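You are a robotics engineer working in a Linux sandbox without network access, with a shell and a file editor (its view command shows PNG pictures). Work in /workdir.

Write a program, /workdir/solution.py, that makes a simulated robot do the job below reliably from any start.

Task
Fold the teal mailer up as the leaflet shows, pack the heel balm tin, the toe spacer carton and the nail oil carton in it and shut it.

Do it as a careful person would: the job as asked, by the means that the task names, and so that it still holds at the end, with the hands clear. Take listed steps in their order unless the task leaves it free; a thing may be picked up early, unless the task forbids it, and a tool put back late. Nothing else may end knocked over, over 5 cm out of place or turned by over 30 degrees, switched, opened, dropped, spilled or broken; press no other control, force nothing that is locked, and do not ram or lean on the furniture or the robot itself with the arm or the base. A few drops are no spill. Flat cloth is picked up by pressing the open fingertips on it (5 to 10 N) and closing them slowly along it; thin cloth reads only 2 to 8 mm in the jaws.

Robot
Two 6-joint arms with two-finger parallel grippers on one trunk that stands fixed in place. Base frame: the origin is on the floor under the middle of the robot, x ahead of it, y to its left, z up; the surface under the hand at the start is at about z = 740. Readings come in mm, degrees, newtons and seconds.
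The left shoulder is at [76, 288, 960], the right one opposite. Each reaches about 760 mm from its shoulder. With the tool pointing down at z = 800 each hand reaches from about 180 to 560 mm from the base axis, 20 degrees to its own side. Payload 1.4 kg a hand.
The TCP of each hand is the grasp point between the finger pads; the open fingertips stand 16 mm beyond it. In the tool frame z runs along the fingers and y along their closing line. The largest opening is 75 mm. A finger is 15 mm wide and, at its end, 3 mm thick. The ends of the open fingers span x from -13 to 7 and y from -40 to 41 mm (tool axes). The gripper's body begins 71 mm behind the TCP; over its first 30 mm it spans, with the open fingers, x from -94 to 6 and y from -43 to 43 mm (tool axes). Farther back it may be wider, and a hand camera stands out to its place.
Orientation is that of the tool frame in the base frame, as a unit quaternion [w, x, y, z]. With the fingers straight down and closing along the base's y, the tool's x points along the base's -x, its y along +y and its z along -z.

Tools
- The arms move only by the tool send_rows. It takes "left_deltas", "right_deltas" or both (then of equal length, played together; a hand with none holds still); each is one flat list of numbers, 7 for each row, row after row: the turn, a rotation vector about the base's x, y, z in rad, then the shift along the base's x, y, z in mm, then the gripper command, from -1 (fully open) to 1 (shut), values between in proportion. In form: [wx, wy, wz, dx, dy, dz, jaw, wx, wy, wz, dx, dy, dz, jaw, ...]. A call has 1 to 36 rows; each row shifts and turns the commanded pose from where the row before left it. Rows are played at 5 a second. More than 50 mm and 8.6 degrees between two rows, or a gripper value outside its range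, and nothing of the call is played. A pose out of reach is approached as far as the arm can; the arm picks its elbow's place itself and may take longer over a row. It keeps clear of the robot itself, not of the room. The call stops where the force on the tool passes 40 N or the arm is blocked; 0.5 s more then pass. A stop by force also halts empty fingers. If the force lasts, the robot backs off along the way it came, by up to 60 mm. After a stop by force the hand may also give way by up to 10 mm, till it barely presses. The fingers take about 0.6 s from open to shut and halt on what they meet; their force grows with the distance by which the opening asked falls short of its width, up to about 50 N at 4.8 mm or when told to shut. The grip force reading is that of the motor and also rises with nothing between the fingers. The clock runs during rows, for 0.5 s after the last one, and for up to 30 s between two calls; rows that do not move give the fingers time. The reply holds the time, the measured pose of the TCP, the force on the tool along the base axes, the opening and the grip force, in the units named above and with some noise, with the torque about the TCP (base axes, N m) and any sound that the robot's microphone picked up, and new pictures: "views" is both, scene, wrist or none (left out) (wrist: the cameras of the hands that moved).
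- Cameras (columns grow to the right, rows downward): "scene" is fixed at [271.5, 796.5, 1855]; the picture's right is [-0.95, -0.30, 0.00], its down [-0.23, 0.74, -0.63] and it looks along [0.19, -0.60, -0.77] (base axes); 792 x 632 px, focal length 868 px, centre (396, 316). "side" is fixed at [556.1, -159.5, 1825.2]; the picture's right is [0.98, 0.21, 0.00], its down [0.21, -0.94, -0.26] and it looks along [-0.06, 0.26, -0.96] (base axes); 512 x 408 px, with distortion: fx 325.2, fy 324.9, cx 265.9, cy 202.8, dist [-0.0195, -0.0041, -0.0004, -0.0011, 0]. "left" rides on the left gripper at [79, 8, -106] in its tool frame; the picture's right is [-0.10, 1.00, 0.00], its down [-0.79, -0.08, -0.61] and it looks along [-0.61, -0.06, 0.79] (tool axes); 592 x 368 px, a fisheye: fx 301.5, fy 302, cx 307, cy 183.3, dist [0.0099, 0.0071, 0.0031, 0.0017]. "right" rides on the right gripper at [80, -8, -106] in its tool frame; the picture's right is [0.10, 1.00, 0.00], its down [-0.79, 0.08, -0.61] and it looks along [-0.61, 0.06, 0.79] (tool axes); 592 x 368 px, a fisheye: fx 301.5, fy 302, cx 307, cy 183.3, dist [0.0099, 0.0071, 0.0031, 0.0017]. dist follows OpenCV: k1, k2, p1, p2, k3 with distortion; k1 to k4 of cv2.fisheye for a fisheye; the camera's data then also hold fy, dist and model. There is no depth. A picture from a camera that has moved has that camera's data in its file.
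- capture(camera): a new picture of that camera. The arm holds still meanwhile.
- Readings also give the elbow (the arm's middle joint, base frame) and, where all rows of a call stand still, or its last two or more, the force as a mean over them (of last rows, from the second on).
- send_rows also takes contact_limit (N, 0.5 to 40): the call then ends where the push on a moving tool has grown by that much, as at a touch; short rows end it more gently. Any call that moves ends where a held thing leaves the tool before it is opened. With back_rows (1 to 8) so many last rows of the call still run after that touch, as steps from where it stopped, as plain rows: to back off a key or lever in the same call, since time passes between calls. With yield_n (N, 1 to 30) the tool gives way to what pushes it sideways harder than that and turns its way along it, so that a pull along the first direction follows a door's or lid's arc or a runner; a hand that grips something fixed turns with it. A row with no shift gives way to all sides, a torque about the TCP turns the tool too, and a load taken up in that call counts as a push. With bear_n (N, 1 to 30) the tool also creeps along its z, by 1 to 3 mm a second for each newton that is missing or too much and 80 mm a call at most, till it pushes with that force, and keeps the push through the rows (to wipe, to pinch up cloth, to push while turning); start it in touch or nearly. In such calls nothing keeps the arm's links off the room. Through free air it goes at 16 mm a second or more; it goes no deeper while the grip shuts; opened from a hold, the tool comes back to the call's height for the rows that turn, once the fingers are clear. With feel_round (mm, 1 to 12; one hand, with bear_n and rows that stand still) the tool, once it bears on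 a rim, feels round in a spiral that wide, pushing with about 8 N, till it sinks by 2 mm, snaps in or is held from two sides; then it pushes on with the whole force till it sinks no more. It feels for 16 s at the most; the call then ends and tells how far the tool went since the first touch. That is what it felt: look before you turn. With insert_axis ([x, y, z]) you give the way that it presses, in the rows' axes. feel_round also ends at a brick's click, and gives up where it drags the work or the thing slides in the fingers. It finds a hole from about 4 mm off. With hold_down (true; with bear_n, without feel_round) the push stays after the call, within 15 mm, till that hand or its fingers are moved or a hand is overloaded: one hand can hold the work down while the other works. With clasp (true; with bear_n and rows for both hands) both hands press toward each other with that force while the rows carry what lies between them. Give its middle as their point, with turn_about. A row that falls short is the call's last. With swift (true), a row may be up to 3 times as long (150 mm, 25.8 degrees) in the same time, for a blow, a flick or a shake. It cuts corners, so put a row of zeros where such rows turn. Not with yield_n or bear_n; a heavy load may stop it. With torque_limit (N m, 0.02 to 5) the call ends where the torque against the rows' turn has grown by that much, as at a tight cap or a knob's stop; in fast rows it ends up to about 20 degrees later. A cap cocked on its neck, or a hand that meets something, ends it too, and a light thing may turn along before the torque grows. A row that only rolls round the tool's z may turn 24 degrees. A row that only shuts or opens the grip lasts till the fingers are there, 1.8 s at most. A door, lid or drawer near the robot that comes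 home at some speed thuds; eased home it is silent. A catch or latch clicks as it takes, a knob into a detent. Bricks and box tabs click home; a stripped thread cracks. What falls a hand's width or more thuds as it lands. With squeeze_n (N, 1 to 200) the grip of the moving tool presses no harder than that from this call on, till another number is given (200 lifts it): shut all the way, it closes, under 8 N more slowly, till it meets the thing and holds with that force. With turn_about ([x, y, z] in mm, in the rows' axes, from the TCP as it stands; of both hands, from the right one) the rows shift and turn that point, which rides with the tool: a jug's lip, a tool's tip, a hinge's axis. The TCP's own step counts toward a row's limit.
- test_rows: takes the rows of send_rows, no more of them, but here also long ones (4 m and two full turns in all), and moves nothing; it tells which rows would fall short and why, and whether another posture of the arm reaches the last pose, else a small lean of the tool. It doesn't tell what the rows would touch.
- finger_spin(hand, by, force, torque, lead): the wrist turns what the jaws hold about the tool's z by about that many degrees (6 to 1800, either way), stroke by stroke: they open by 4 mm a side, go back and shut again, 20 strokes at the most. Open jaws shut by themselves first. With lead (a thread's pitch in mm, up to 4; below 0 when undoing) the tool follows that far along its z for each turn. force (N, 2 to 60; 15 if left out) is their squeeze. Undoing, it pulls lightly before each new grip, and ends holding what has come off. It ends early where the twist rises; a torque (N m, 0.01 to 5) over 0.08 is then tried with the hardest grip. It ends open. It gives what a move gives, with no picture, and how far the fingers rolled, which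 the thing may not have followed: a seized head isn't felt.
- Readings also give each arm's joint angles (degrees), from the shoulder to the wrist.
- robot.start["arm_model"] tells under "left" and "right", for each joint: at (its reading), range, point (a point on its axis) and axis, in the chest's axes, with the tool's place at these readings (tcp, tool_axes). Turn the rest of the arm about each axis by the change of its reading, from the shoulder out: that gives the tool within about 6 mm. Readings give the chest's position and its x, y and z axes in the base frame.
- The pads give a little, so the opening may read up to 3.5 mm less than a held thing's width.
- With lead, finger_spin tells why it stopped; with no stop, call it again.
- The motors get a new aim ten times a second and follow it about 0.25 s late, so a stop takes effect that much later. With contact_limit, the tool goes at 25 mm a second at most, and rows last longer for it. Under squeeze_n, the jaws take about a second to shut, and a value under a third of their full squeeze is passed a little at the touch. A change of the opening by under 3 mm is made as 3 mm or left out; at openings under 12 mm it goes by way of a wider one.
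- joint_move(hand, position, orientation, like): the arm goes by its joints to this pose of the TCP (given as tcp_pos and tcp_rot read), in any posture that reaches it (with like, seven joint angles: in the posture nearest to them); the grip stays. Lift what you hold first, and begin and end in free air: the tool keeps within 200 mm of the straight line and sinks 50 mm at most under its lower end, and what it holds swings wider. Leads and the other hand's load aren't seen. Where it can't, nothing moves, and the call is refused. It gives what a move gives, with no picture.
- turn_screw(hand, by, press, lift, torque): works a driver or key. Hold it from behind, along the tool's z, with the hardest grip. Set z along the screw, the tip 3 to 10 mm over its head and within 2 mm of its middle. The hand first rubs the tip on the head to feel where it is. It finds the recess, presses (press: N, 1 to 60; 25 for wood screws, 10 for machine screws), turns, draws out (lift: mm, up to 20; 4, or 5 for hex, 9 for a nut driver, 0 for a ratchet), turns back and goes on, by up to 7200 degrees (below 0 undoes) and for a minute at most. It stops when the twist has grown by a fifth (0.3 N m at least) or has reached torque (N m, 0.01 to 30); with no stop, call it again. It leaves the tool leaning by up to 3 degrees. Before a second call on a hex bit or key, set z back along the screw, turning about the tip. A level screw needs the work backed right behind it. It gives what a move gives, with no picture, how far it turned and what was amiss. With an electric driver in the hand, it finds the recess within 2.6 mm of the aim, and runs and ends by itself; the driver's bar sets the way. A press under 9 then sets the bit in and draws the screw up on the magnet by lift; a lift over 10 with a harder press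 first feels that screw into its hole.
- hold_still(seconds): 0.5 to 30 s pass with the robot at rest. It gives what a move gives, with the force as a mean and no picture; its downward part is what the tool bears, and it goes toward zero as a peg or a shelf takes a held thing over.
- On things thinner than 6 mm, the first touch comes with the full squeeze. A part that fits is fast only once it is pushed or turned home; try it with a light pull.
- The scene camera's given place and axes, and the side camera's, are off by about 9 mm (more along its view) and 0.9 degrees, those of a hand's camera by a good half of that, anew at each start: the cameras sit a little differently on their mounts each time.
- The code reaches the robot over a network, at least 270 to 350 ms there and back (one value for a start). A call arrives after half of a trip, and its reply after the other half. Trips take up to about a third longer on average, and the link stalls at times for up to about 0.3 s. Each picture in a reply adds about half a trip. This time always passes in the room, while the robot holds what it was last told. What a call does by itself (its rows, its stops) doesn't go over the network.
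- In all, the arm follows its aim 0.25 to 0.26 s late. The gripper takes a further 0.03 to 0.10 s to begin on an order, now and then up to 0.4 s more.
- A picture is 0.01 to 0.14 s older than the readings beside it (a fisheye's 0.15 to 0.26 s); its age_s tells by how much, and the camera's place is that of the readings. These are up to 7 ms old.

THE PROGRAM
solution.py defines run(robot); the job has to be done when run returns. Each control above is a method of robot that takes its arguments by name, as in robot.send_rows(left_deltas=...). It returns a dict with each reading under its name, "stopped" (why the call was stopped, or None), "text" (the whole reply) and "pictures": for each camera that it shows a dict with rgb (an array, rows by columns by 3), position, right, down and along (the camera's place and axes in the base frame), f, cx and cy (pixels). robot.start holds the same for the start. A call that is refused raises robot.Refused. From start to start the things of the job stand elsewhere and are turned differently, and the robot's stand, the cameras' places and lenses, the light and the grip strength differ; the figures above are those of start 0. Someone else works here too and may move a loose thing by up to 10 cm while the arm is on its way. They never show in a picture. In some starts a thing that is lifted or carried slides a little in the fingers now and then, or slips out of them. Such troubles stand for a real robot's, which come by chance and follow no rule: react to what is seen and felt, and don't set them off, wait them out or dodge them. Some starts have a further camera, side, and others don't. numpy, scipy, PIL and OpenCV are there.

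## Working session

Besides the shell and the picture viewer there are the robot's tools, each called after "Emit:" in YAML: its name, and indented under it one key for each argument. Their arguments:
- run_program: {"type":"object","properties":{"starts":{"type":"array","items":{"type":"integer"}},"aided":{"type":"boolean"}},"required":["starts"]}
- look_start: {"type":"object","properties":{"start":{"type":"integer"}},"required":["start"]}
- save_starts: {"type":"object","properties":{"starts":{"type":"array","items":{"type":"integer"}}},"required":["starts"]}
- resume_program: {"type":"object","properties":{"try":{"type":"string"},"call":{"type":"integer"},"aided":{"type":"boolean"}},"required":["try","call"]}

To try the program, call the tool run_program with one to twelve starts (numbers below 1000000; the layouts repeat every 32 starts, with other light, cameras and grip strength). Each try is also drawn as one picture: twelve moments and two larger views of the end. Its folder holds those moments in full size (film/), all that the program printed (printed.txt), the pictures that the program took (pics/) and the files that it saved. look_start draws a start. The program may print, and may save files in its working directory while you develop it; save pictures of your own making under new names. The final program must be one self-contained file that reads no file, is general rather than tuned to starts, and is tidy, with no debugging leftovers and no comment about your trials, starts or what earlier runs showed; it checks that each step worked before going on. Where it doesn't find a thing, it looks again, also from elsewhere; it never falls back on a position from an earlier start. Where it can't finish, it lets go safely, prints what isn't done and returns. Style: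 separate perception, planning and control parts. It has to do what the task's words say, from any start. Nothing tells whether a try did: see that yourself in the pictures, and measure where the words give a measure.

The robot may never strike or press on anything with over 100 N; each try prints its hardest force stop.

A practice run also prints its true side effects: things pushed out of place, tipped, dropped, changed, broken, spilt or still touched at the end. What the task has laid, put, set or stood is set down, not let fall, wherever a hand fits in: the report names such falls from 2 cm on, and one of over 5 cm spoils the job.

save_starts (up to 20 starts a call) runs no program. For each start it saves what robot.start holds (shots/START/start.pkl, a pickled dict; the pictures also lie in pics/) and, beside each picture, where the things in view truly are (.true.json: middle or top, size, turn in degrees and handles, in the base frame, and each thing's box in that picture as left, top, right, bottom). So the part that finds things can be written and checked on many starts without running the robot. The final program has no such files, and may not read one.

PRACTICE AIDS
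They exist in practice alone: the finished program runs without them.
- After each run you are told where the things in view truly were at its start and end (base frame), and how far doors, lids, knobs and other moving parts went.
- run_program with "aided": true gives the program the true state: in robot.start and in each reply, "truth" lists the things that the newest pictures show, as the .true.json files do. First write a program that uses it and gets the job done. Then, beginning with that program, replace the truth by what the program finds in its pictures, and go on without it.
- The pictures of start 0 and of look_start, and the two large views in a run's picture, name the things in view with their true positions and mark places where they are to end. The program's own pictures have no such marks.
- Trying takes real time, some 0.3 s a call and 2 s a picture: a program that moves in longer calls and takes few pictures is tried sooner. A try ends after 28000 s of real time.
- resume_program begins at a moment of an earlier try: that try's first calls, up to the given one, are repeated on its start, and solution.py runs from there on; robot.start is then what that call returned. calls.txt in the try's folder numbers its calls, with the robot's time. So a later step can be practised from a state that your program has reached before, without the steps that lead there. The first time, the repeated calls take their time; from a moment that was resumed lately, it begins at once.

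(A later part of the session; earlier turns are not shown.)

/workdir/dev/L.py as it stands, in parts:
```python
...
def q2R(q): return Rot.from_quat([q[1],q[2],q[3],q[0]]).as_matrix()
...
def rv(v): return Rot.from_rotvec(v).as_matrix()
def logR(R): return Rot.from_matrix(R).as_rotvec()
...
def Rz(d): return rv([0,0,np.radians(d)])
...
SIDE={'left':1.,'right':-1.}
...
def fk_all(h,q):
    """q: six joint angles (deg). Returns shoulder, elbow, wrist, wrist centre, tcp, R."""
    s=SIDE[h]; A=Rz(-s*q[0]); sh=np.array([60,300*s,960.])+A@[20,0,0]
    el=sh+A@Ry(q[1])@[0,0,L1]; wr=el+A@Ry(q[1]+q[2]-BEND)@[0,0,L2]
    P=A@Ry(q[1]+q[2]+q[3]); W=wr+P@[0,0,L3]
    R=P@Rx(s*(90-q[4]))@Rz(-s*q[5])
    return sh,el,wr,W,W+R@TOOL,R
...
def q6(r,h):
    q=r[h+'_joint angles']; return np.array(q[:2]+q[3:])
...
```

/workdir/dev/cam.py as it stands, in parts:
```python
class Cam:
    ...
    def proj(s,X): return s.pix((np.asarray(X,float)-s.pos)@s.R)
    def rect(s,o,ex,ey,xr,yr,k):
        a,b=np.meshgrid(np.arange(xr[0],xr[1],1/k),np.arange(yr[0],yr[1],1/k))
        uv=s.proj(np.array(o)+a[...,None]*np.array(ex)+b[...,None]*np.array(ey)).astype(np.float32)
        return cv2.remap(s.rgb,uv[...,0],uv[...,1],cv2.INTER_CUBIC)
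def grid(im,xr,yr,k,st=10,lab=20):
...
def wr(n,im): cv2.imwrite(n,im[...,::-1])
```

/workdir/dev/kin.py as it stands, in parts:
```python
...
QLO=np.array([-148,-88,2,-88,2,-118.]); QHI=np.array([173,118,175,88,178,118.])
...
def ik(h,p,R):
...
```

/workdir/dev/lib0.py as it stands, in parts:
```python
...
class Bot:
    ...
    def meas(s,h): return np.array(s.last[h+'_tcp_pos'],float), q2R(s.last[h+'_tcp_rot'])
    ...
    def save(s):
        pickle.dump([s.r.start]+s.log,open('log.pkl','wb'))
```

View /workdir/v/a.png

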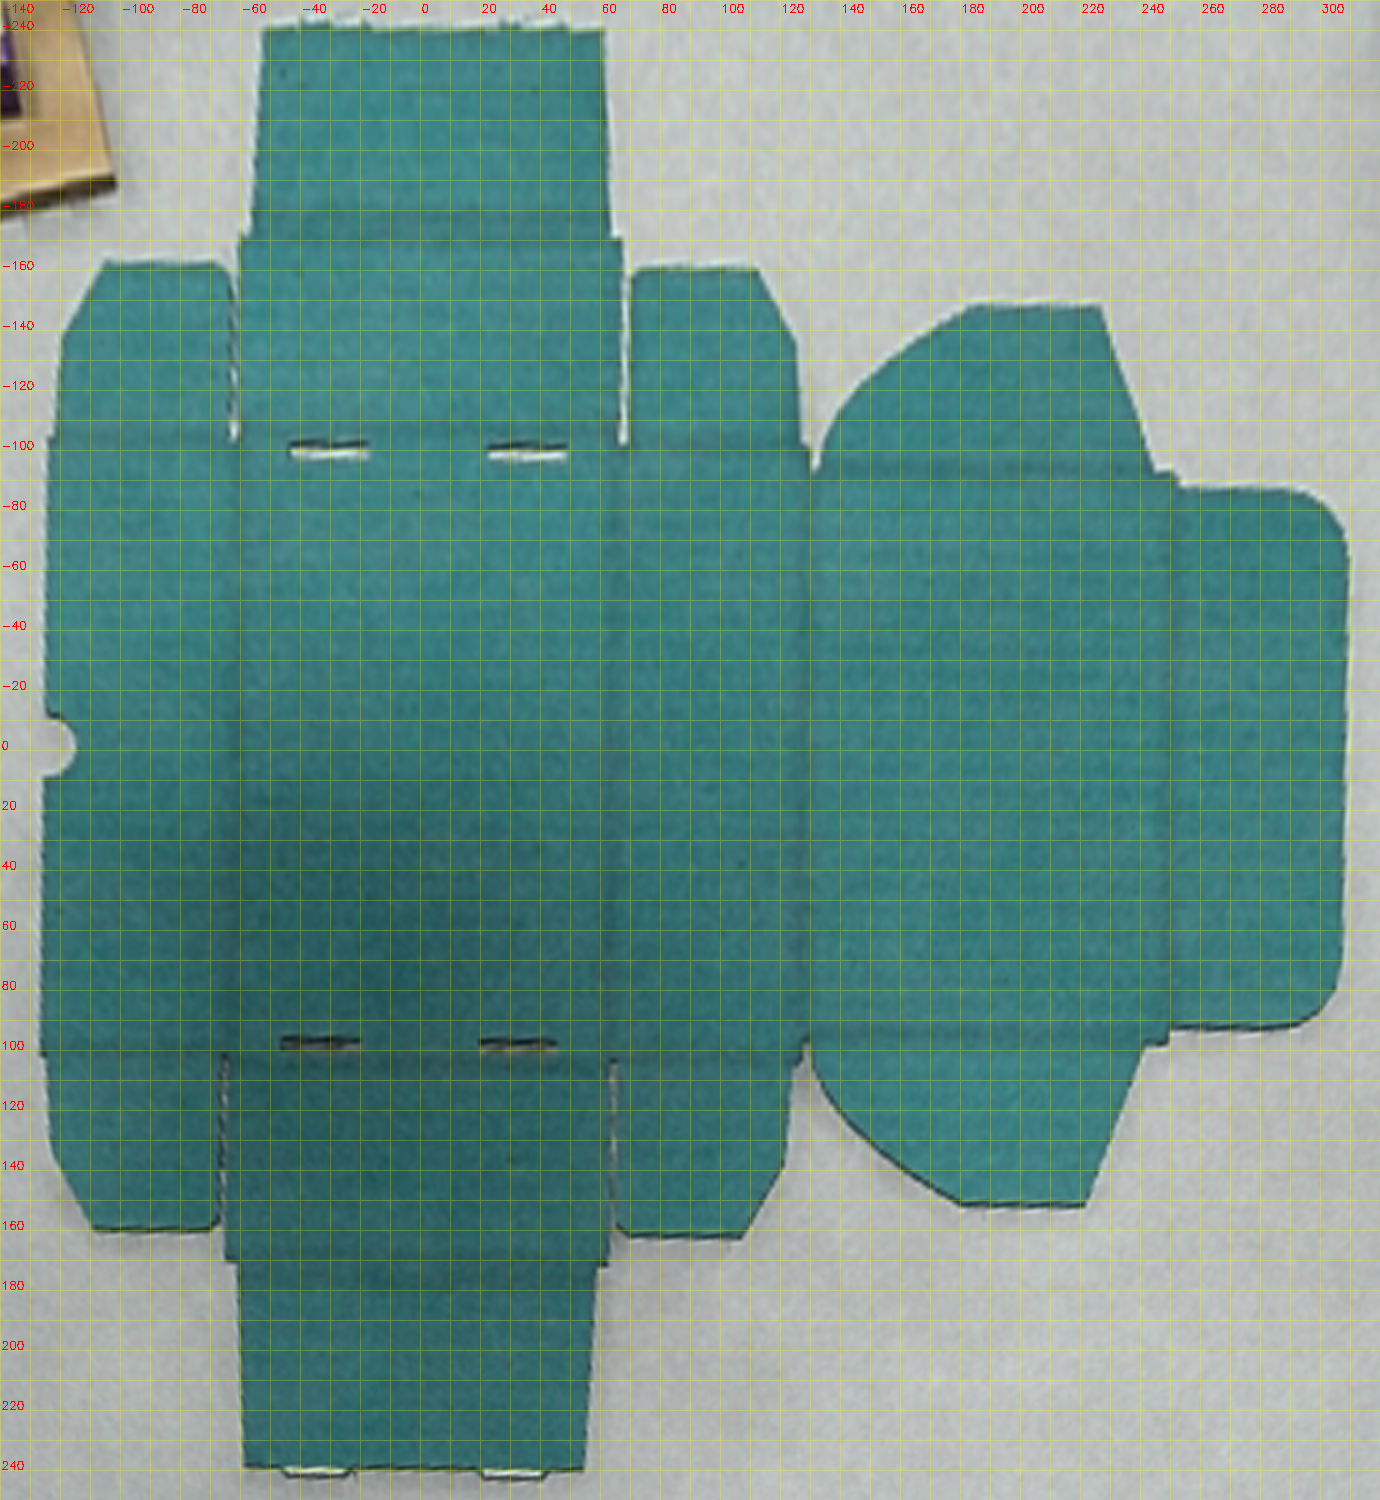

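```bash
cd /workdir; cat > dev/model0.py <<'E'
T=2.8
def mirror(poly): return [(u,-v) for u,v in poly[::-1]]
def build():
    P={}
    def add(n,par,pt,ax,poly): P[n]=dict(name=n,parent=par,pt=np.array([*pt,0.]),ax=np.array([*ax,0.]),poly=np.array([(u,v,0.) for u,v in poly]))
    add('base',None,(0,0),(0,1),[(-61.5,-103),(61.5,-103),(61.5,103),(-61.5,103)])
    notch=[(-124.7+10*np.sin(a),10*np.cos(a)) for a in np.linspace(0,np.pi,7)]
    add('front','base',(-61.5,0),(0,1),[(-124.7,-99.8),(-61.5,-99.8),(-61.5,99.8),(-124.7,99.8)]+notch)
    add('back','base',(61.5,0),(0,-1),[(61.5,-99.8),(124.7,-99.8),(124.7,99.8),(61.5,99.8)])
    add('lid','back',(124.7,0),(0,-1),[(124.7,-91.8),(244,-91.8),(244,91.8),(124.7,91.8)])
    arc=[(283+18*np.cos(a),69.5+18*np.sin(a)) for a in np.linspace(0,np.pi/2,4)]
    add('tuck','lid',(244,0),(0,-1),[(244,-87.5)]+mirror(arc)+arc+[(244,87.5)])
    ear=[(64.5,99.8),(122.7,99.8),(120.5,134),(106.5,158),(68,158),(64.5,154)]
    for s,sd in ((1,'L'),(-1,'R')):
        m=(lambda p:p) if s>0 else mirror
        add('fe'+sd,'front',(0,s*99.8),(s,0),m([(-u,v) for u,v in ear[::-1]]))
        add('be'+sd,'back',(0,s*99.8),(s,0),m(ear))
        add('out'+sd,'base',(0,s*103),(s,0),m([(-62.5,103),(62.5,103),(62.5,166.4),(-62.5,166.4)]))
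        add('top'+sd,'out'+sd,(0,s*166.4),(s,0),m([(-58.5,166.4),(58.5,166.4),(58.5,173.1),(-58.5,173.1)]))
        add('in'+sd,'top'+sd,(0,s*173.1),(s,0),m([(-58.5,173.1),(58.5,173.1),(55.5,234.7),(-55.5,234.7)]))
        add('wing'+sd,'lid',(0,s*91.8),(s,0),m([(128,91.8),(236,91.8),(218,146.5),(178,146.5),(158,134),(140,119),(130,104)]))
    return P
PAN=build()
def inside(poly,pts):
    x,y=pts[...,0],pts[...,1]; r=np.zeros(x.shape,bool)
    for a,b in zip(poly,np.roll(poly,-1,0)):
        if a[1]!=b[1]: r^=((a[1]>y)!=(b[1]>y))&(x<a[0]+(y-a[1])*(b[0]-a[0])/(b[1]-a[1]))
    return r
def flat_outline(step=6):
    pts=[];nrm=[];tag=[]
    for n,p in PAN.items():
        for k,(a,b) in enumerate(zip(p['poly'],np.roll(p['poly'],-1,0))):
            d=b-a;l=np.linalg.norm(d);m=max(1,int(l/step));nn=np.array([d[1],-d[0],0])/l
            for t in (np.arange(m)+.5)/m:
                x=a+t*d
                if not any(inside(q['poly'],np.array([x+nn*1,x+nn*7])).any() for q in PAN.values()): pts.append(x);nrm.append(nn);tag.append((n,k))
    return np.array(pts),np.array(nrm),tag
OUT,OUTN,OUTT=flat_outline()
def teal(rgb):
    f=cv2.GaussianBlur(rgb.astype(np.float32),(0,0),0.7)
    return (np.minimum(f[...,1],f[...,2]*1.1)-f[...,0])/(f[...,1]+10)
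def samp(im,uv): return cv2.remap(im,uv[...,0].astype(np.float32),uv[...,1].astype(np.float32),cv2.INTER_LINEAR,borderValue=np.nan)
def fit_flat(c,R,p,ranges=(25,15,8,4,3,3)):
    """R,p: mailer frame in camera's world. refine by 6 dof"""
    red=c.rgb[...,0].astype(np.float32); te=teal(c.rgb)
    for w in ranges:
        cp=(c.pos-p)@R
        X=OUT.copy(); X[:,2]=np.where(((cp-OUT)*OUTN).sum(1)>0,-T/2,T/2)
        W=X@R.T+p; uv=c.proj(W); tg=c.proj(W+np.cross([0,0,1],OUTN)@R.T)-uv; n=np.c_[tg[:,1],-tg[:,0]]; n/=np.linalg.norm(n,axis=1)[:,None]
        n*=np.sign(((c.proj(W+OUTN@R.T)-uv)*n).sum(1))[:,None]
        s=np.arange(-w-4,w+4.1,.5); g=uv[:,None]+s[None,:,None]*n[:,None]
        r=samp(red,g); t=samp(te,g)
        ok=(t[:,:-16]>.25)&(t[:,16:]<.12)&(r[:,16:]>r[:,:-16]+40)
        sc=np.nan_to_num((r[:,10:-6]-r[:,6:-10])*ok)*np.exp(-.5*(s[8:-8]/w)**2)
        j=sc.argmax(1); good=sc.max(1)>12; I=np.arange(len(j))
        seg=np.nan_to_num(r[I[:,None],j[:,None]+8+np.arange(-5,6)]); d=np.maximum(np.diff(seg,axis=1),0)**2
        off=s[j+8]+.5*(d*np.arange(-4.5,5)).sum(1)/(d.sum(1)+1e-6)
        tgt=uv+off[:,None]*n
        for it in range(3):
            def res(x): return ((c.proj(X[good]@(rv(x[:3]/100)@R).T+p+x[3:])-tgt[good])*n[good]).sum(1)
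            r0=res(np.zeros(6)); J=np.array([res(e*.01)-r0 for e in np.eye(6)]).T/.01
            wt=1/(1+(r0/max(.6,w/5))**2)
            x=-np.linalg.solve(J.T@(J*wt[:,None])+1e-2*np.eye(6),J.T@(wt*r0)); R=rv(x[:3]/100)@R; p=p+x[3:]
    mm=r0/np.abs(((c.proj(X[good]@R.T+p+OUTN[good]@R.T)-c.proj(X[good]@R.T+p))*n[good]).sum(1))
    return R,p,good,r0,mm
E
cat dev/lib0.py dev/kin.py dev/cam.py dev/model0.py > dev/L.py; cat > /tmp/t.py <<'E'
import sys; sys.path.insert(0,'dev')
from L import *
L=pickle.load(open('runs/003_start0/log.pkl','rb'))+pickle.load(open('runs/004_start0/log.pkl','rb'))[1:]
R0,p0=Rz(13.8),np.array([356.8,34.1,741.4])
res={}; stack=[]
xr,yr=(-140,320),(-250,250)
for i,r in enumerate(L):
    for h,P in r.get('pictures',{}).items():
        c=Cam(P)
        try: R,p,good,r0,mm=fit_flat(c,R0,p0)
        except Exception as e: continue
        if good.sum()<70 or np.median(abs(r0))>.6: continue
        dR=R0@R.T; s=''
        if h in SIDE:
            tp=np.array(r[h+'_tcp_pos']); s=f"tcp err {p0+dR@(tp-p)-tp} q {q6(r,h)}"
        print(i,h,good.sum(),'%.2f'%np.median(abs(r0)),'rot',np.degrees(logR(dR)),'cam',p0+dR@(c.pos-p)-c.pos,s)
        if h in SIDE:
            for k,m in zip(np.where(good)[0],mm): res.setdefault((OUTT[k][0].rstrip('LR') if 0 else OUTT[k][0],OUTT[k][1]),[]).append(-m)
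            im=c.rect(p+R[:,2]*T/2,R[:,0],R[:,1],xr,yr,3).astype(np.float32); im[im.max(2)<75]=np.nan; stack.append(im[...,:])
            stack[-1]=stack[-1].astype(np.float16)
for k in sorted(res): print(k,len(res[k]),'%.1f'%np.median(res[k]),end=' | ')
im=np.nan_to_num(np.concatenate([np.nanmedian(np.array([s[a:a+100] for s in stack],np.float32),0) for a in range(0,1500,100)])).astype(np.uint8)
im=grid(im,xr,yr,3)
for q in PAN.values(): cv2.polylines(im,[((q['poly'][:,:2]-[xr[0],yr[0]])*3*16).astype(np.int32)],True,(255,0,0),1,cv2.LINE_AA,4)
wr('v/a.png',im)
E
python3 /tmp/t.py 2>&1 | grep -v Warn
```

```text
0 scene 230 0.15 rot [-0.4  0.5 -0.4] cam [-7.5 11.4 -5.1] 
0 right 195 0.13 rot [-3.2  0.6  6.2] cam [-0.1 -6.  11.7] tcp err [-2.1 -3.4 10.4] q [13.6 10.3 86.  83.4 89.7 13.8]
0 left 180 0.14 rot [-0.1 -2.   2.7] cam [-11.9 -11.4  -2.2] tcp err [-8.  -7.7  0.7] q [36.1 24.4 80.8 74.6 89.6 35.8]
17 left 195 0.14 rot [-0.1 -2.1  2.5] cam [-12.5 -12.9  -1.7] tcp err [-8.4 -9.6  1.2] q [35.9 27.4 65.2 87.8 89.6 36.2]
18 left 190 0.16 rot [-0.1 -2.   2.5] cam [-12.7 -12.1  -1.7] tcp err [-8.7 -8.7  1.2] q [35.  27.8 64.6 87.8 89.6 35.3]
19 left 87 0.20 rot [-1.4 -2.8  1.9] cam [-14.5  -8.   -4.3] tcp err [-11.6  -6.1   0.7] q [ 25.   36.   55.5  72.8 101.3  37.2]
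21 left 236 0.16 rot [-0.2 -2.2  2.5] cam [-11.7  -7.3  -2.2] tcp err [-7.4 -4.2  1. ] q [ 23.3  -1.3 112.   69.3  89.4  23.6]
22 right 181 0.12 rot [-1.9  0.6  6.7] cam [ 4.6 -5.4 11. ] tcp err [ 2.4 -3.2 10.2] q [12.9 35.1 70.  87.5 87.3 12.2]
22 left 224 0.12 rot [-0.2 -2.3  2.5] cam [-11.4  -7.4  -3.5] tcp err [-7.9 -3.1  0.7] q [ -5.8 -19.4 111.9  73.   88.2  -5.3]
24 scene 218 0.17 rot [-0.3  0.4 -0.4] cam [-9.4  9.7 -5.3] 
26 scene 246 0.17 rot [-0.3  0.4 -0.4] cam [-9.7  9.1 -4.4] 
26 right 140 0.16 rot [-4.3  0.4  5.5] cam [-1.4 -7.4  8.8] tcp err [-3.  -4.5  7.4] q [ 21.2   9.9 100.2  58.9  93.6  20.5]
26 left 115 0.15 rot [ 0.1 -0.6  2.3] cam [-10.9   5.1  -0.9] tcp err [-5.3  4.9 -1.1] q [ 44.1  -6.1 116.6  44.5  65.7 -40.1]
27 right 173 0.15 rot [-4.3  0.4  5.5] cam [-1.2 -7.6  8.4] tcp err [-2.7 -4.7  6.9] q [ 21.4   9.9 100.2  58.9  93.9  20.9]
27 left 115 0.14 rot [ 0.1 -0.7  2.3] cam [-11.1   5.   -0.9] tcp err [-5.4  4.8 -1.1] q [ 44.1  -6.1 116.6  44.5  65.7 -40.1]
28 scene 246 0.17 rot [-0.3  0.4 -0.4] cam [-9.7  9.1 -4.3] 
28 right 216 0.16 rot [-3.2 -1.2  5.7] cam [14.8 -0.1 14.6] tcp err [ 6.9 -6.2  9. ] q [ 23.8  10.6  99.7  64.7  79.7 -65.3]
28 left 115 0.16 rot [ 0.1 -0.6  2.3] cam [-11.    5.   -0.9] tcp err [-5.3  4.8 -1.1] q [ 44.1  -6.1 116.6  44.5  65.7 -40.1]
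29 right 230 0.16 rot [-3.2 -1.2  5.7] cam [14.3  0.  14.6] tcp err [ 6.6 -6.1  8.9] q [ 23.8  10.6  99.7  64.7  79.6 -65.4]
29 left 115 0.15 rot [ 0.1 -0.6  2.3] cam [-11.    5.   -0.9] tcp err [-5.3  4.8 -1.1] q [ 44.1  -6.1 116.6  44.5  65.7 -40.1]
30 right 159 0.13 rot [-2.   2.   6.3] cam [ 2.  -5.7 13.5] tcp err [-2.8 -0.6 10.4] q [-14.5  12.2 101.4  66.   90.4 -14.5]
30 left 188 0.14 rot [-0.2 -2.1  2.4] cam [-12.5  -9.4  -1.8] tcp err [-8.5 -6.3  1.1] q [30.  21.3 91.3 68.1 89.9 30. ]
31 left 205 0.18 rot [-0.5 -2.1  2.6] cam [-9.  -7.2 -2.2] tcp err [-5.7 -4.5  0.7] q [ 33.7  20.2 108.6  51.3  89.9  47.7]
32 left 146 0.21 rot [-0.4 -2.3  2.3] cam [-9.3 -6.4 -2.1] tcp err [-5.6 -3.8  1.1] q [ 21.2  24.7 114.3  40.7  90.2  35.4]
33 left 144 0.10 rot [-0.5 -2.1  2.5] cam [-9.4 -7.3 -2.1] tcp err [-6.2 -4.8  0.6] q [ 39.7  17.5 130.   33.2  89.8  53.5]
34 left 168 0.26 rot [-0.4 -2.   2.3] cam [ -9.8 -10.   -2.9] tcp err [-6.6 -7.4 -0.1] q [37.  42.4 68.7 68.5 89.9 51.1]
35 left 127 0.27 rot [-0.1 -2.   2.5] cam [-8.3 -7.8 -0.1] tcp err [-5.3 -4.4  2.7] q [18.3 46.6 79.6 53.3 90.3 32.5]
36 left 135 0.24 rot [-0.  -1.9  2.6] cam [-7.4 -7.7 -0.6] tcp err [-4.5 -4.   2.2] q [21.5 54.9 57.8 66.8 90.2 35.4]
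37 left 97 0.35 rot [-0.7 -2.2  2.5] cam [ -9.  -10.3  -1.2] tcp err [-6.8 -6.7  2.5] q [19.7 58.2 57.1 52.2 98.  32.8]
41 left 179 0.21 rot [ 0.1 -2.2  2.6] cam [-14.6   2.9   1.2] tcp err [-7.1  4.8  2.5] q [ 18.3  39.1  71.5  70.2  90.1 -41.2]
42 left 174 0.16 rot [-0.2 -2.2  2.5] cam [-13.9   5.6   0.4] tcp err [-6.4  5.9  1.2] q [ 31.7  30.6  93.9  56.1  90.  -44.3]
43 left 126 0.22 rot [-0.5 -3.   2.5] cam [-14.4   5.1   0. ] tcp err [-5.8  4.4  1. ] q [ 35.4  40.3  81.1  69.7  99.4 -39.8]
44 left 141 0.19 rot [ 0.2 -0.5  1.3] cam [-11.6  -1.5   2.8] tcp err [-9.1  0.6  3.4] q [12.5 29.5 98.3 41.  46.7 17. ]
45 left 72 0.13 rot [0.3 0.4 0.2] cam [-12.2   4.6   7.9] tcp err [-11.8   4.9   6.9] q [ 15.5  38.1 118.3 -37.   18.1  61.2]
46 right 116 0.19 rot [-3.3  0.3  6.1] cam [ 1.4 -6.1  8.7] tcp err [-0.3 -3.7  7.7] q [23.3 38.7 82.2 58.6 89.5 22.9]
46 left 72 0.14 rot [0.3 0.4 0.3] cam [-12.4   4.4   8. ] tcp err [-12.    4.8   6.9] q [ 15.5  38.1 118.3 -37.   18.1  61.2]
47 right 130 0.16 rot [-3.4  0.2  6.1] cam [ 0.6 -5.4  8.8] tcp err [-0.8 -3.1  7.9] q [23.2 38.7 82.  58.8 89.5 23.3]
47 left 72 0.13 rot [0.3 0.4 0.3] cam [-12.4   4.4   7.9] tcp err [-12.    4.8   6.9] q [ 15.5  38.1 118.3 -37.   18.1  61.2]
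48 right 178 0.13 rot [-3.5 -0.1  6. ] cam [ 9.7 -3.5 12.8] tcp err [ 3.5 -4.8  9.2] q [ 27.6  39.9  80.4  59.5  89.6 -16.9]
48 left 72 0.13 rot [0.3 0.3 0.2] cam [-12.4   4.6   7.7] tcp err [-12.    4.9   6.7] q [ 15.5  38.1 118.3 -37.   18.1  61.2]
49 right 176 0.17 rot [-3.1 -0.4  6.1] cam [15.   3.9 14.1] tcp err [ 7.7 -3.2  9.9] q [ 31.2  36.   88.1  56.3  89.8 -58.5]
49 left 72 0.14 rot [0.3 0.4 0.3] cam [-12.5   4.4   7.9] tcp err [-12.1   4.8   6.9] q [ 15.5  38.1 118.3 -37.   18.1  61.2]
50 right 131 0.16 rot [-3.  -0.4  6.1] cam [15.3  3.5 13.9] tcp err [ 7.9 -3.4  9.8] q [ 31.2  36.   88.2  56.2  89.8 -58.6]
50 left 72 0.14 rot [0.3 0.3 0.3] cam [-12.6   4.4   7.8] tcp err [-12.1   4.9   6.8] q [ 15.5  38.1 118.3 -37.   18.1  61.2]
51 right 102 0.30 rot [-2.8  1.2  6.2] cam [-8.8  7.7  1.4] tcp err [-2.   3.7  5.3] q [ 19.8  28.8  99.5  52.7  90.1 109.1]
51 left 71 0.14 rot [0.2 0.3 0.2] cam [-12.4   4.7   7.5] tcp err [-12.    5.    6.6] q [ 15.5  38.1 118.3 -37.   18.1  61.2]
52 right 99 0.25 rot [-2.8  1.2  6.2] cam [-8.4  7.7  1.4] tcp err [-1.8  3.7  5.2] q [ 19.8  28.3 100.3  52.1  90.2 109.5]
52 left 71 0.14 rot [0.3 0.4 0.3] cam [-12.4   4.5   7.8] tcp err [-12.    4.9   6.8] q [ 15.5  38.1 118.3 -37.   18.1  61.2]
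53 scene 199 0.16 rot [-0.3  0.4 -0.4] cam [-8.5  9.1 -3.9] 
('beL', 1) 119 -0.3 | ('beL', 2) 96 -0.4 | ('beL', 3) 129 -0.3 | ('beR', 1) 228 -0.3 | ('beR', 2) 157 -0.5 | ('beR', 3) 176 -0.2 | ('feL', 1) 57 -0.1 | ('feL', 2) 24 0.0 | ('feL', 3) 26 0.1 | ('feR', 1) 115 -0.1 | ('feR', 2) 92 -0.2 | ('feR', 3) 143 -0.1 | ('front', 3) 150 -0.0 | ('front', 4) 12 -1.3 | ('front', 5) 12 -1.1 | ('front', 6) 13 -1.0 | ('front', 7) 13 -1.0 | ('front', 8) 13 -0.9 | ('front', 9) 12 -1.1 | ('front', 10) 255 -0.1 | ('inL', 1) 165 0.1 | ('inL', 2) 216 0.2 | ('inL', 3) 92 0.1 | ('inR', 0) 659 0.1 | ('inR', 1) 387 0.1 | ('inR', 3) 362 0.1 | ('lid', 0) 19 0.9 | ('lid', 1) 34 0.5 | ('lid', 2) 23 1.1 | ('outL', 1) 21 0.2 | ('outL', 2) 25 1.3 | ('outL', 3) 12 0.3 | ('outR', 0) 54 0.8 | ('outR', 1) 39 0.4 | ('outR', 3) 31 0.3 | ('topL', 1) 21 0.0 | ('topL', 3) 12 0.4 | ('topR', 1) 40 0.1 | ('topR', 3) 35 0.2 | ('tuck', 0) 119 -0.2 | ('tuck', 1) 17 -0.7 | ('tuck', 2) 18 -1.4 | ('tuck', 3) 18 -0.7 | ('tuck', 4) 523 0.0 | ('tuck', 5) 26 -0.7 | ('tuck', 6) 26 -1.2 | ('tuck', 7) 26 -0.7 | ('tuck', 8) 144 -0.1 | ('wingL', 1) 184 1.2 | ('wingL', 2) 136 -0.3 | ('wingL', 3) 73 -0.1 | ('wingL', 4) 73 0.2 | ('wingL', 5) 68 0.2 | ('wingL', 6) 6 0.5 | ('wingR', 0) 104 0.3 | ('wingR', 1) 101 0.2 | ('wingR', 2) 82 -0.0 | ('wingR', 3) 141 -0.4 | ('wingR', 4) 220 0.9 | ('wingR', 6) 8 0.4 | 
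```

View /workdir/v/a.png

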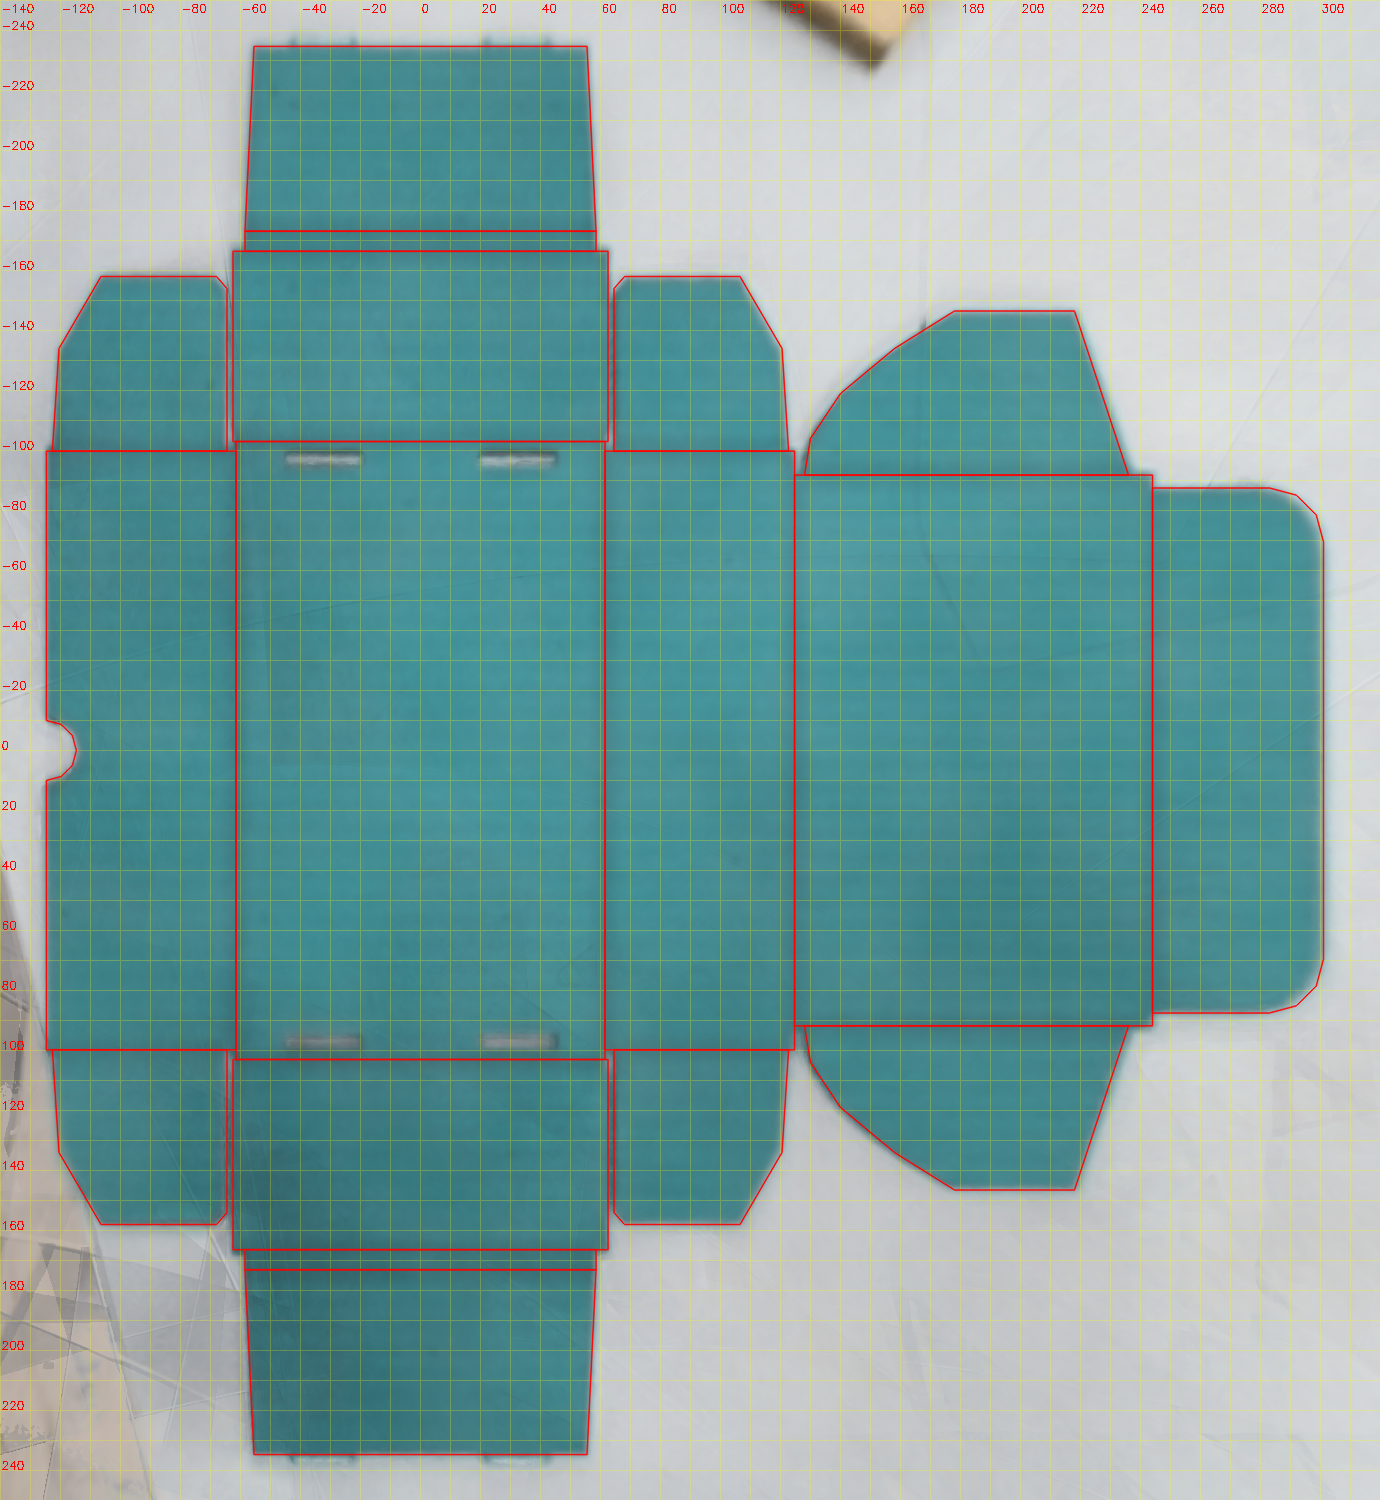

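```bash
cd /workdir; cat > /tmp/t.py <<'E'
import sys; sys.path.insert(0,'dev')
from L import *
from scipy.optimize import least_squares
L=pickle.load(open('runs/003_start0/log.pkl','rb'))+pickle.load(open('runs/004_start0/log.pkl','rb'))[1:]
R0,p0=Rz(13.8),np.array([356.8,34.1,741.4])
D={'left':[],'right':[]}
for i,r in enumerate(L):
    for h,P in r.get('pictures',{}).items():
        if h not in SIDE: continue
        c=Cam(P)
        Rt=q2R(r[h+'_tcp_rot']); tp=np.array(r[h+'_tcp_pos'])
        try: R,p,good,r0,mm=fit_flat(c,R0,p0)
        except Exception as e: continue
        if good.sum()<70 or np.median(abs(r0))>.6: continue
        dR=R0@R.T
        q=q6(r,h)
        if D[h] and abs(D[h][-1][0]-q).max()<1: continue
        D[h].append((q,p0+dR@(c.pos-p),dR@c.R,(c.pos-tp)@Rt,Rt.T@c.R,c.pos,c.R))
for h in D:
    print(h)
    for d in D[h]: print('  mount',d[3],np.degrees(logR(d[4]@D[h][0][4].T)))
    mp=np.mean([d[3] for d in D[h]],0); mR=D[h][0][4]
    for sag in (0,1):
        def res(x,raw=0):
            o=[]
            for q,cp,cR,_,_,_,_ in D[h]:
                f=fk_all(h,q); rad=lambda a,b:np.hypot(*(a-[60,300*SIDE[h],0])[:2])-np.hypot(*(b-[60,300*SIDE[h],0])[:2])
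                g=np.array([0,x[12]*rad(f[3],f[0])/400,x[13]*rad(f[3],f[1])/250,x[14]*rad(f[4],f[2])/200,0,0])*sag
                f=fk_all(h,q+x[:6]+g); e=f[4]+f[5]@(mp+x[6:9])-cp; w=logR(f[5]@rv(np.radians(x[9:12]))@mR@cR.T)
                o.append(np.r_[e+np.cross(w,f[4]-cp),np.degrees(w)*(1 if raw else 3)])
            return np.array(o) if raw else np.r_[np.ravel(o),x*0.1]
        s=least_squares(res,np.zeros(15)); print(s.x); print(res(s.x,1).std(0)); 
    print(res(s.x,1))
E
python3 /tmp/t.py 2>&1 | grep -v Warn | awk '!/mount/ || NR%4==0'
```

```text
left
  mount [  79.9    7.4 -107.1] [-0.1 -0.   0. ]
  mount [  79.8    7.2 -107.3] [ 0.  0. -0.]
  mount [  80.1    7.6 -107.2] [-0.1 -0.1  0.1]
  mount [  80.     7.6 -107.4] [-0. -0.  0.]
  mount [  79.8    7.1 -107.4] [-0.   0.   0.1]
[ 0.3 -1.1  1.9 -2.5  0.5  2.5  9.3 -2.3 -3.8 -0.2 -0.3 -0.1  0.   0.   0. ]
[1.9 1.9 1.6 0.4 0.2 0.3]
[ 0.3 -2.2  1.8 -2.6  0.6  2.4  8.5 -2.6 -3.6 -0.2 -0.2 -0.2  0.9  0.4  0.2]
[1.8 2.  1.4 0.4 0.3 0.3]
[[ 1.1  3.2  0.3 -0.3  0.1 -0.3]
 [ 2.4  4.1  0.1 -0.3  0.2 -0.1]
 [ 6.6 -1.2 -0.3  0.6  0.9  0.5]
 [ 0.3  0.3 -1.8  0.1 -0.  -0.1]
 [ 1.4  0.1 -2.1  0.4 -0.2  0.1]
 [ 0.9  3.8 -2.1 -1.1  0.4 -0.2]
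 [ 1.3  2.  -0.  -0.1  0.1  0. ]
 [-1.2 -1.   1.3  0.1  0.1 -0.2]
 [-1.4 -1.9  1.2  0.4  0.3  0.2]
 [-0.5 -0.8  2.4 -0.3 -0.1 -0.1]
 [ 1.  -0.2  2.5  0.   0.2  0. ]
 [-0.8 -1.7 -0.6  0.3  0.2 -0.1]
 [-0.1 -3.3 -0.   0.1  0.1 -0.2]
 [ 1.  -1.1 -1.1  0.2  0.3 -0.1]
 [ 1.2 -1.  -0.5 -0.1  0.4 -0.2]
 [ 1.2  0.5  1.  -0.4  0.2 -0.1]
 [ 1.   0.4  2.7 -0.   0.5 -0.3]
 [-0.7 -1.1  0.2  0.1  0.6  0.6]
 [-2.3 -2.4  0.  -0.3  0.6  0.6]]
right
  mount [  80.3   -7.5 -106. ] [-0.1  0.2 -0.1]
  mount [  80.3   -7.5 -106.1] [-0.1  0.2 -0.1]
[ 0.9  1.5 -2.   1.6  2.6 -3.7  3.1 -1.2 -9.4  0.2  0.2 -1.5  0.   0.   0. ]
[1.6 1.9 1.  0.3 0.2 0.1]
[ 0.9  2.6 -3.2  2.2  2.6 -3.7  3.5 -1.1 -8.1  0.2  0.2 -1.5 -1.1  0.7  1.1]
[1.3 2.  0.5 0.3 0.2 0.1]
[[ 1.5 -1.5 -0.2  0.1  0.3 -0. ]
 [-1.5 -0.5 -0.9  0.1 -0.1  0. ]
 [-0.1  0.5  1.   0.   0.4 -0.1]
 [-1.5  0.1  0.3  0.2  0.3  0.1]
 [ 1.3 -5.7  0.3 -0.6  0.2 -0.3]
 [-1.5  1.4 -0.3  0.2 -0.1  0. ]
 [-1.7  0.9 -0.3  0.4 -0.2  0.1]
 [-1.5  0.4  0.5  0.3 -0.2  0. ]
 [ 0.9  0.1 -0.1  0.2 -0.1  0. ]]
```

```bash
cd /workdir; cat > /tmp/t.py <<'E'
import sys; sys.path.insert(0,'dev')
from L import *
rows=[]
for h,offs in (('left',[9.3,-2.3,-3.8,-.2,-.3,-.1]),('right',[3.1,-1.2,-9.4,.2,.2,-1.5])):
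  ims=[]
  for s in (0,1,2,3):
    r=pickle.load(open(f'shots/{s}/start.pkl','rb'))
    c=Cam(r['pictures'][h]); Rt=q2R(r[h+'_tcp_rot']); tp=np.array(r[h+'_tcp_pos'])
    x0,y0,k=200,125,4
    im=cv2.resize((255*(c.rgb/255.)**.6).astype(np.uint8)[y0:y0+100,x0:x0+220],None,fx=k,fy=k,interpolation=cv2.INTER_CUBIC)
    for col,o in (((255,0,0),np.zeros(6)),((255,255,0),np.array(offs)))[:2 if s==0 else 1]:
        c=Cam(r['pictures'][h]); c.pos=c.pos+Rt@o[:3]; c.R=Rt@rv(np.radians(o[3:]))@Rt.T@c.R
        for sg in (1,-1):
            X=np.array([[7,37.5,-20],[7,37.5,16],[7,40.5,16],[-6,40.5,16],[-6,37.5,16],[7,37.5,16]])*[1,sg,1]
            uv=(c.proj(X@Rt.T+tp)-[x0,y0]+.5)*k
            cv2.polylines(im,[uv.astype(np.int32)],False,col,1)
    ims.append(im)
  rows.append(np.vstack(ims))
wr('v/a.png',np.hstack(rows))
E
python3 /tmp/t.py
```

```text
(no output)
```

View /workdir/v/a.png

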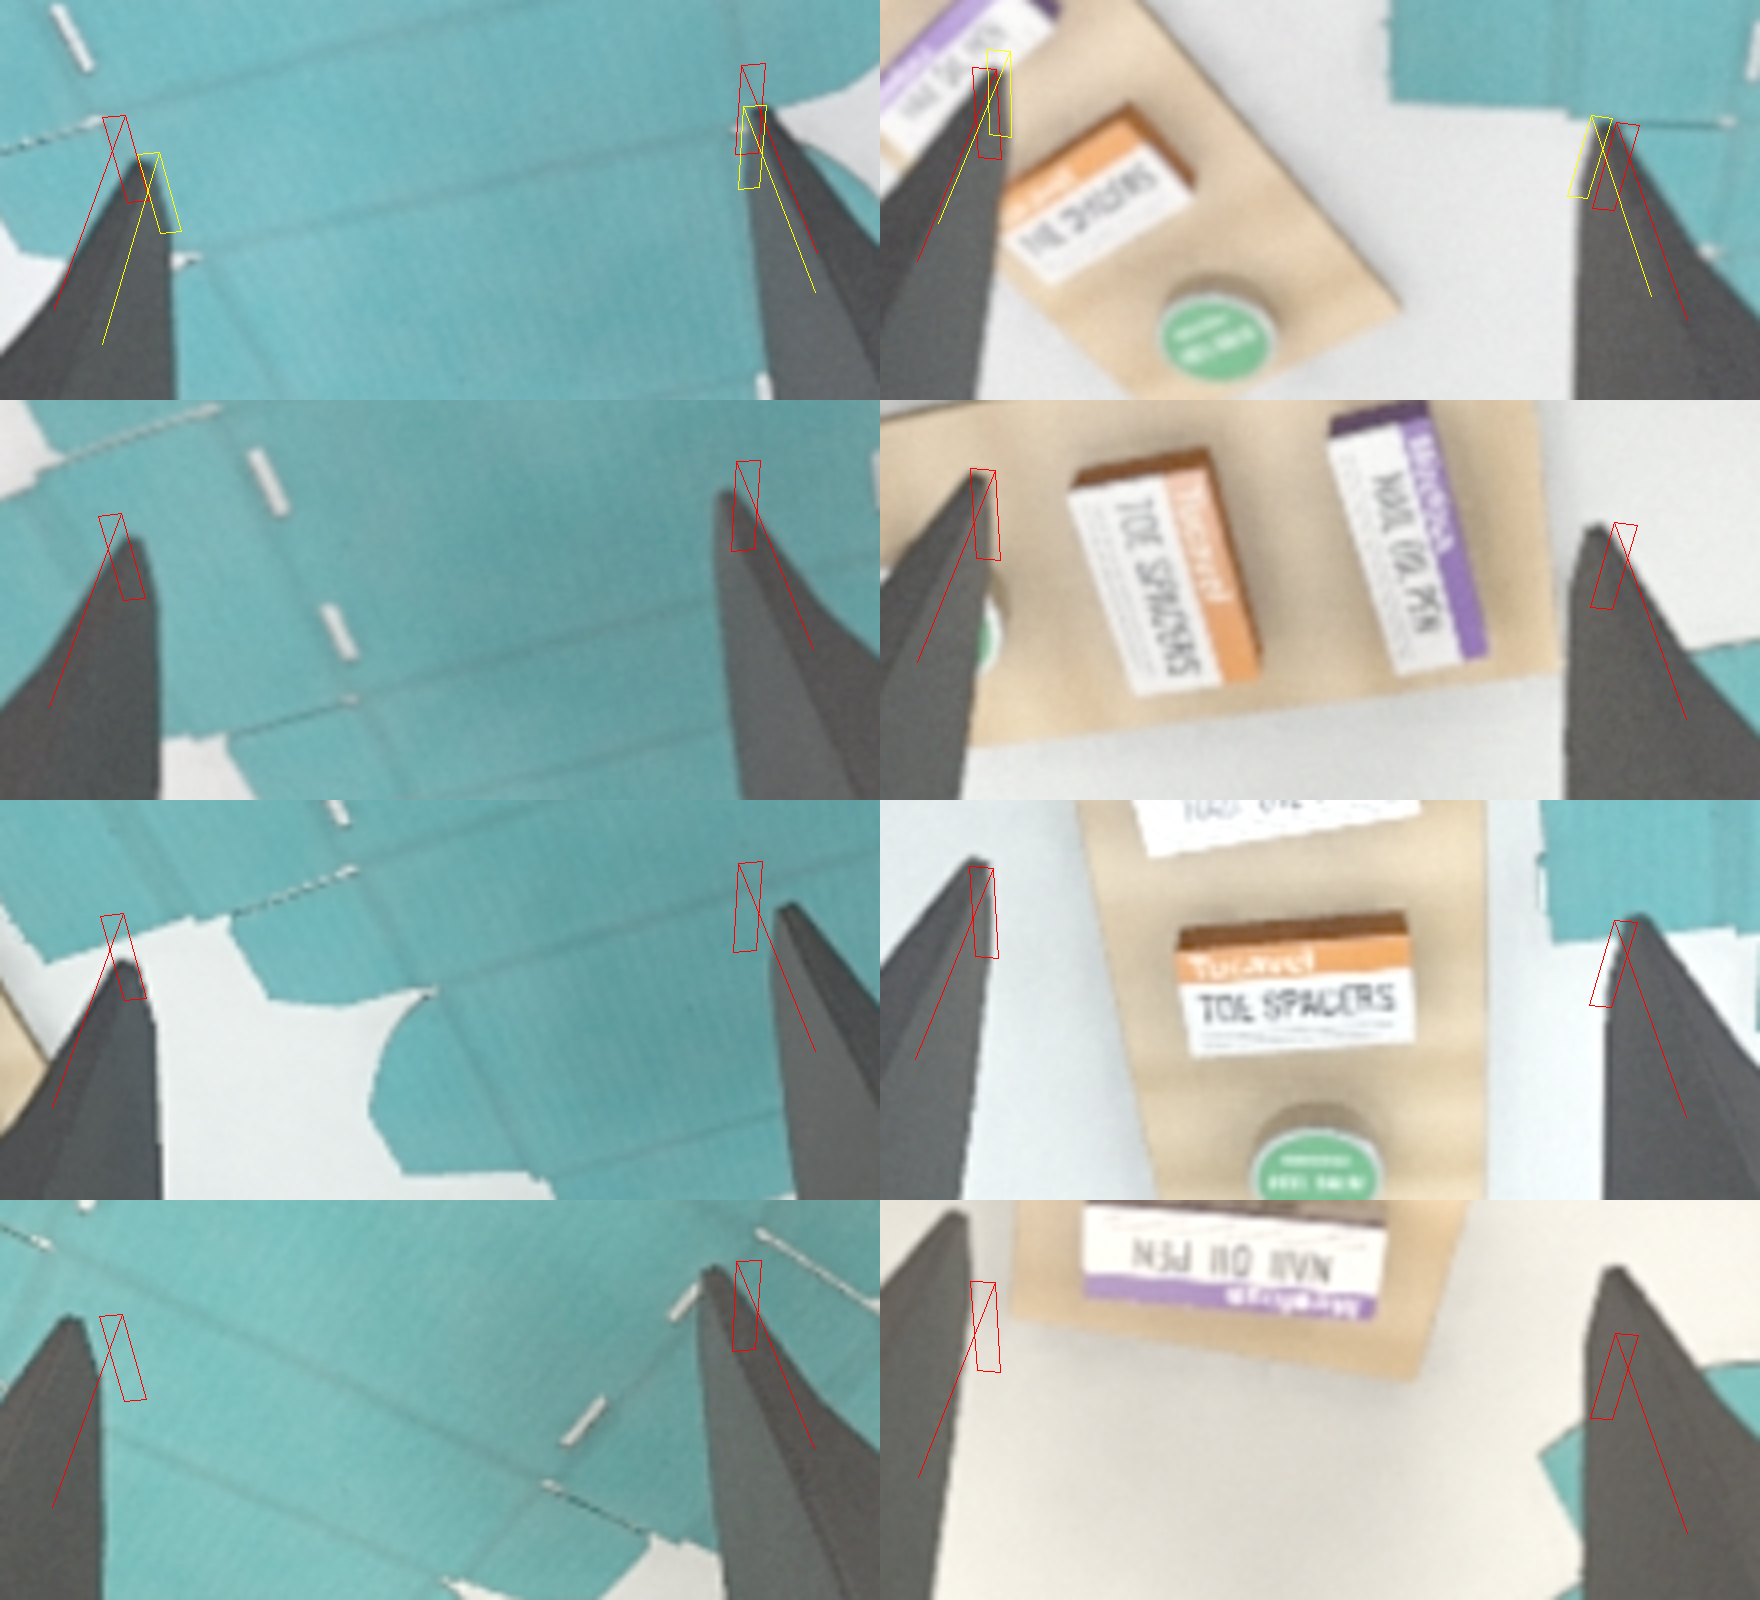

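```bash
cd /workdir; cat > dev/ctl0.py <<'E'
OFF={'left':np.array([0.3,-1.1,1.9,-2.5,0.5,2.5]),'right':np.array([0.9,1.5,-2.,1.6,2.6,-3.7])}
TIP=np.array([0,0,16.])
def frame(z,x):
    z=np.array(z,float);z/=np.linalg.norm(z);x=np.array(x,float);x-=z*(x@z);x/=np.linalg.norm(x);return np.c_[x,np.cross(z,x),z]
class B2(Bot):
    """poses are of the fingertip, in the mailer frame (z=0: table)"""
    def __init__(s,robot,M=(356.8,34.1,13.8),state=None):
        Bot.__init__(s,robot); s.MR=Rz(M[2]); s.Mp=np.array([M[0],M[1],740.]); s.states={}; s.calls=0; s.tgt={}
        if state:
            s.cmd,s.jaw,s.tgt,s.MR,s.Mp=pickle.load(open(f'/workdir/runs/{state[0]}/states.pkl','rb'))[state[1]]; s.calls=state[1]
        else: s.tgt={h:s.true(h) for h in SIDE}
    def true(s,h):
        p,R=s.meas(h); f=fk_all(h,ik(h,p,R)[0]+OFF[h]); return (f[4]+f[5]@TIP-s.Mp)@s.MR, s.MR.T@f[5]
    def tocmd(s,h,p,R):
        R=s.MR@R; q,m=ik(h,s.Mp+s.MR@np.array(p,float)-R@TIP,R)
        q=q-OFF[h]; m=min(m,(q-QLO).min(),(QHI-q).min())
        if m<2: print('LIMIT',h,p,q,m)
        f=fk_all(h,q); return f[4],f[5]
    def note(s):
        s.calls+=1; s.log.append(s.last); s.states[s.calls]=pickle.loads(pickle.dumps((s.cmd,s.jaw,s.tgt,s.MR,s.Mp))); pickle.dump(s.states,open('states.pkl','wb'))
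    def path(s,h,pts,step=25,ang=6,still=0,views='none',tag='',**kw):
        rows=[]; pts=[pts] if isinstance(pts,tuple) else pts
        for t in pts:
            p0,R0=s.tgt[h]; p1=np.array(t[0],float); R1=t[1] if t[1] is not None else R0
            if len(t)>2: s.jaw[h]=t[2]
            w=logR(R1@R0.T); n=max(1,int(np.ceil(np.linalg.norm(p1-p0)/step)),int(np.ceil(np.degrees(np.linalg.norm(w))/ang)))
            for k in range(1,n+1):
                c=s.tocmd(h,p0+(p1-p0)*k/n,rv(w*k/n)@R0)
                rows.append([*logR(c[1]@s.cmd[h][1].T),*(c[0]-s.cmd[h][0]),s.jaw[h]]); s.cmd[h]=c
            s.tgt[h]=(p1,R1)
        rows+=[[0]*6+[s.jaw[h]]]*still
        for i in range(0,len(rows),36):
            s.last=s.r.send_rows(**{h+'_deltas':[float(x) for r in rows[i:i+36] for x in r]},views=views if i+36>=len(rows) else 'none',**kw)
            extra=[l for l in s.last['text'].split('\n') if not l.startswith(('left_','right_','chest','time_s','left joints','right joints'))]
            if s.last['stopped'] or any('reach' in l for l in extra):
                s.cmd[h]=s.meas(h); s.tgt[h]=s.true(h); s.note(); break
            s.note()
        s.say(h,tag,extra); return s.last
    def say(s,h,tag='',extra=''):
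        p,R=s.true(h); L=s.last
        print(s.calls,tag,h,'tip',p,'err',p-s.tgt[h][0],np.degrees(logR(R@s.tgt[h][1].T)),'F',np.array(L[h+'_force'])@s.MR,'w',L[h+'_width'],extra or '')
        if L.get('truth') and L.get('pictures'): s.tr(L)
    def tr(s,L):
        o=[]
        for t in L['truth']:
            if t['name']=='teal mailer': o.append(f"M {t['centre']} {t['yaw']} {t['tilt']}")
            if 'now' in t: o.append(f"{t['name'][12:]}={t['now']:.0f}")
        print('      ',', '.join(o))
    def cap(s,c):
        r=s.r.capture(camera=c); last=s.last; s.last=r; s.note(); s.last=last; s.tr(r); return r
    def wait(s,t,h='left'):
        s.last=s.r.hold_still(seconds=t); s.note(); s.say(h,'wait')
E
cat > dev/e3.py <<'E'
def run(robot):
    b=B2(robot)
    RR=frame([0,.4,-1],[-1,0,0]); RL=frame([0,-.3,-1],[-1,0,0])
    b.path('left',([-60,140,150],RL,1))
    b.path('right',([20,-70,40],RR,1),still=2)
    b.path('right',([20,-70,-15],RR),step=3,contact_limit=4)
    p=b.tgt['right'][0]
    b.path('right',(p,None),still=3)
    for d in (3,6,10,15): b.path('right',(p-[0,0,d],None),still=3)
    b.path('left',([-135,50,30],RL,1),still=2,views='both')
    b.path('left',([-135,50,-15],RL),step=3,contact_limit=4)
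    p=b.tgt['left'][0]
    b.path('left',(p,None),still=3,views='wrist')
    for d in (4,8,12,16): b.path('left',(p+[d,0,0],None),still=2)
    b.path('left',(p+[18,0,12],None),step=3,still=2,views='both')
    b.path('left',(p+[28,0,30],None),step=3,still=2,views='both')
    b.save()
E
cat dev/lib0.py dev/kin.py dev/ctl0.py dev/e3.py > solution.py
```

```text
(no output)
```

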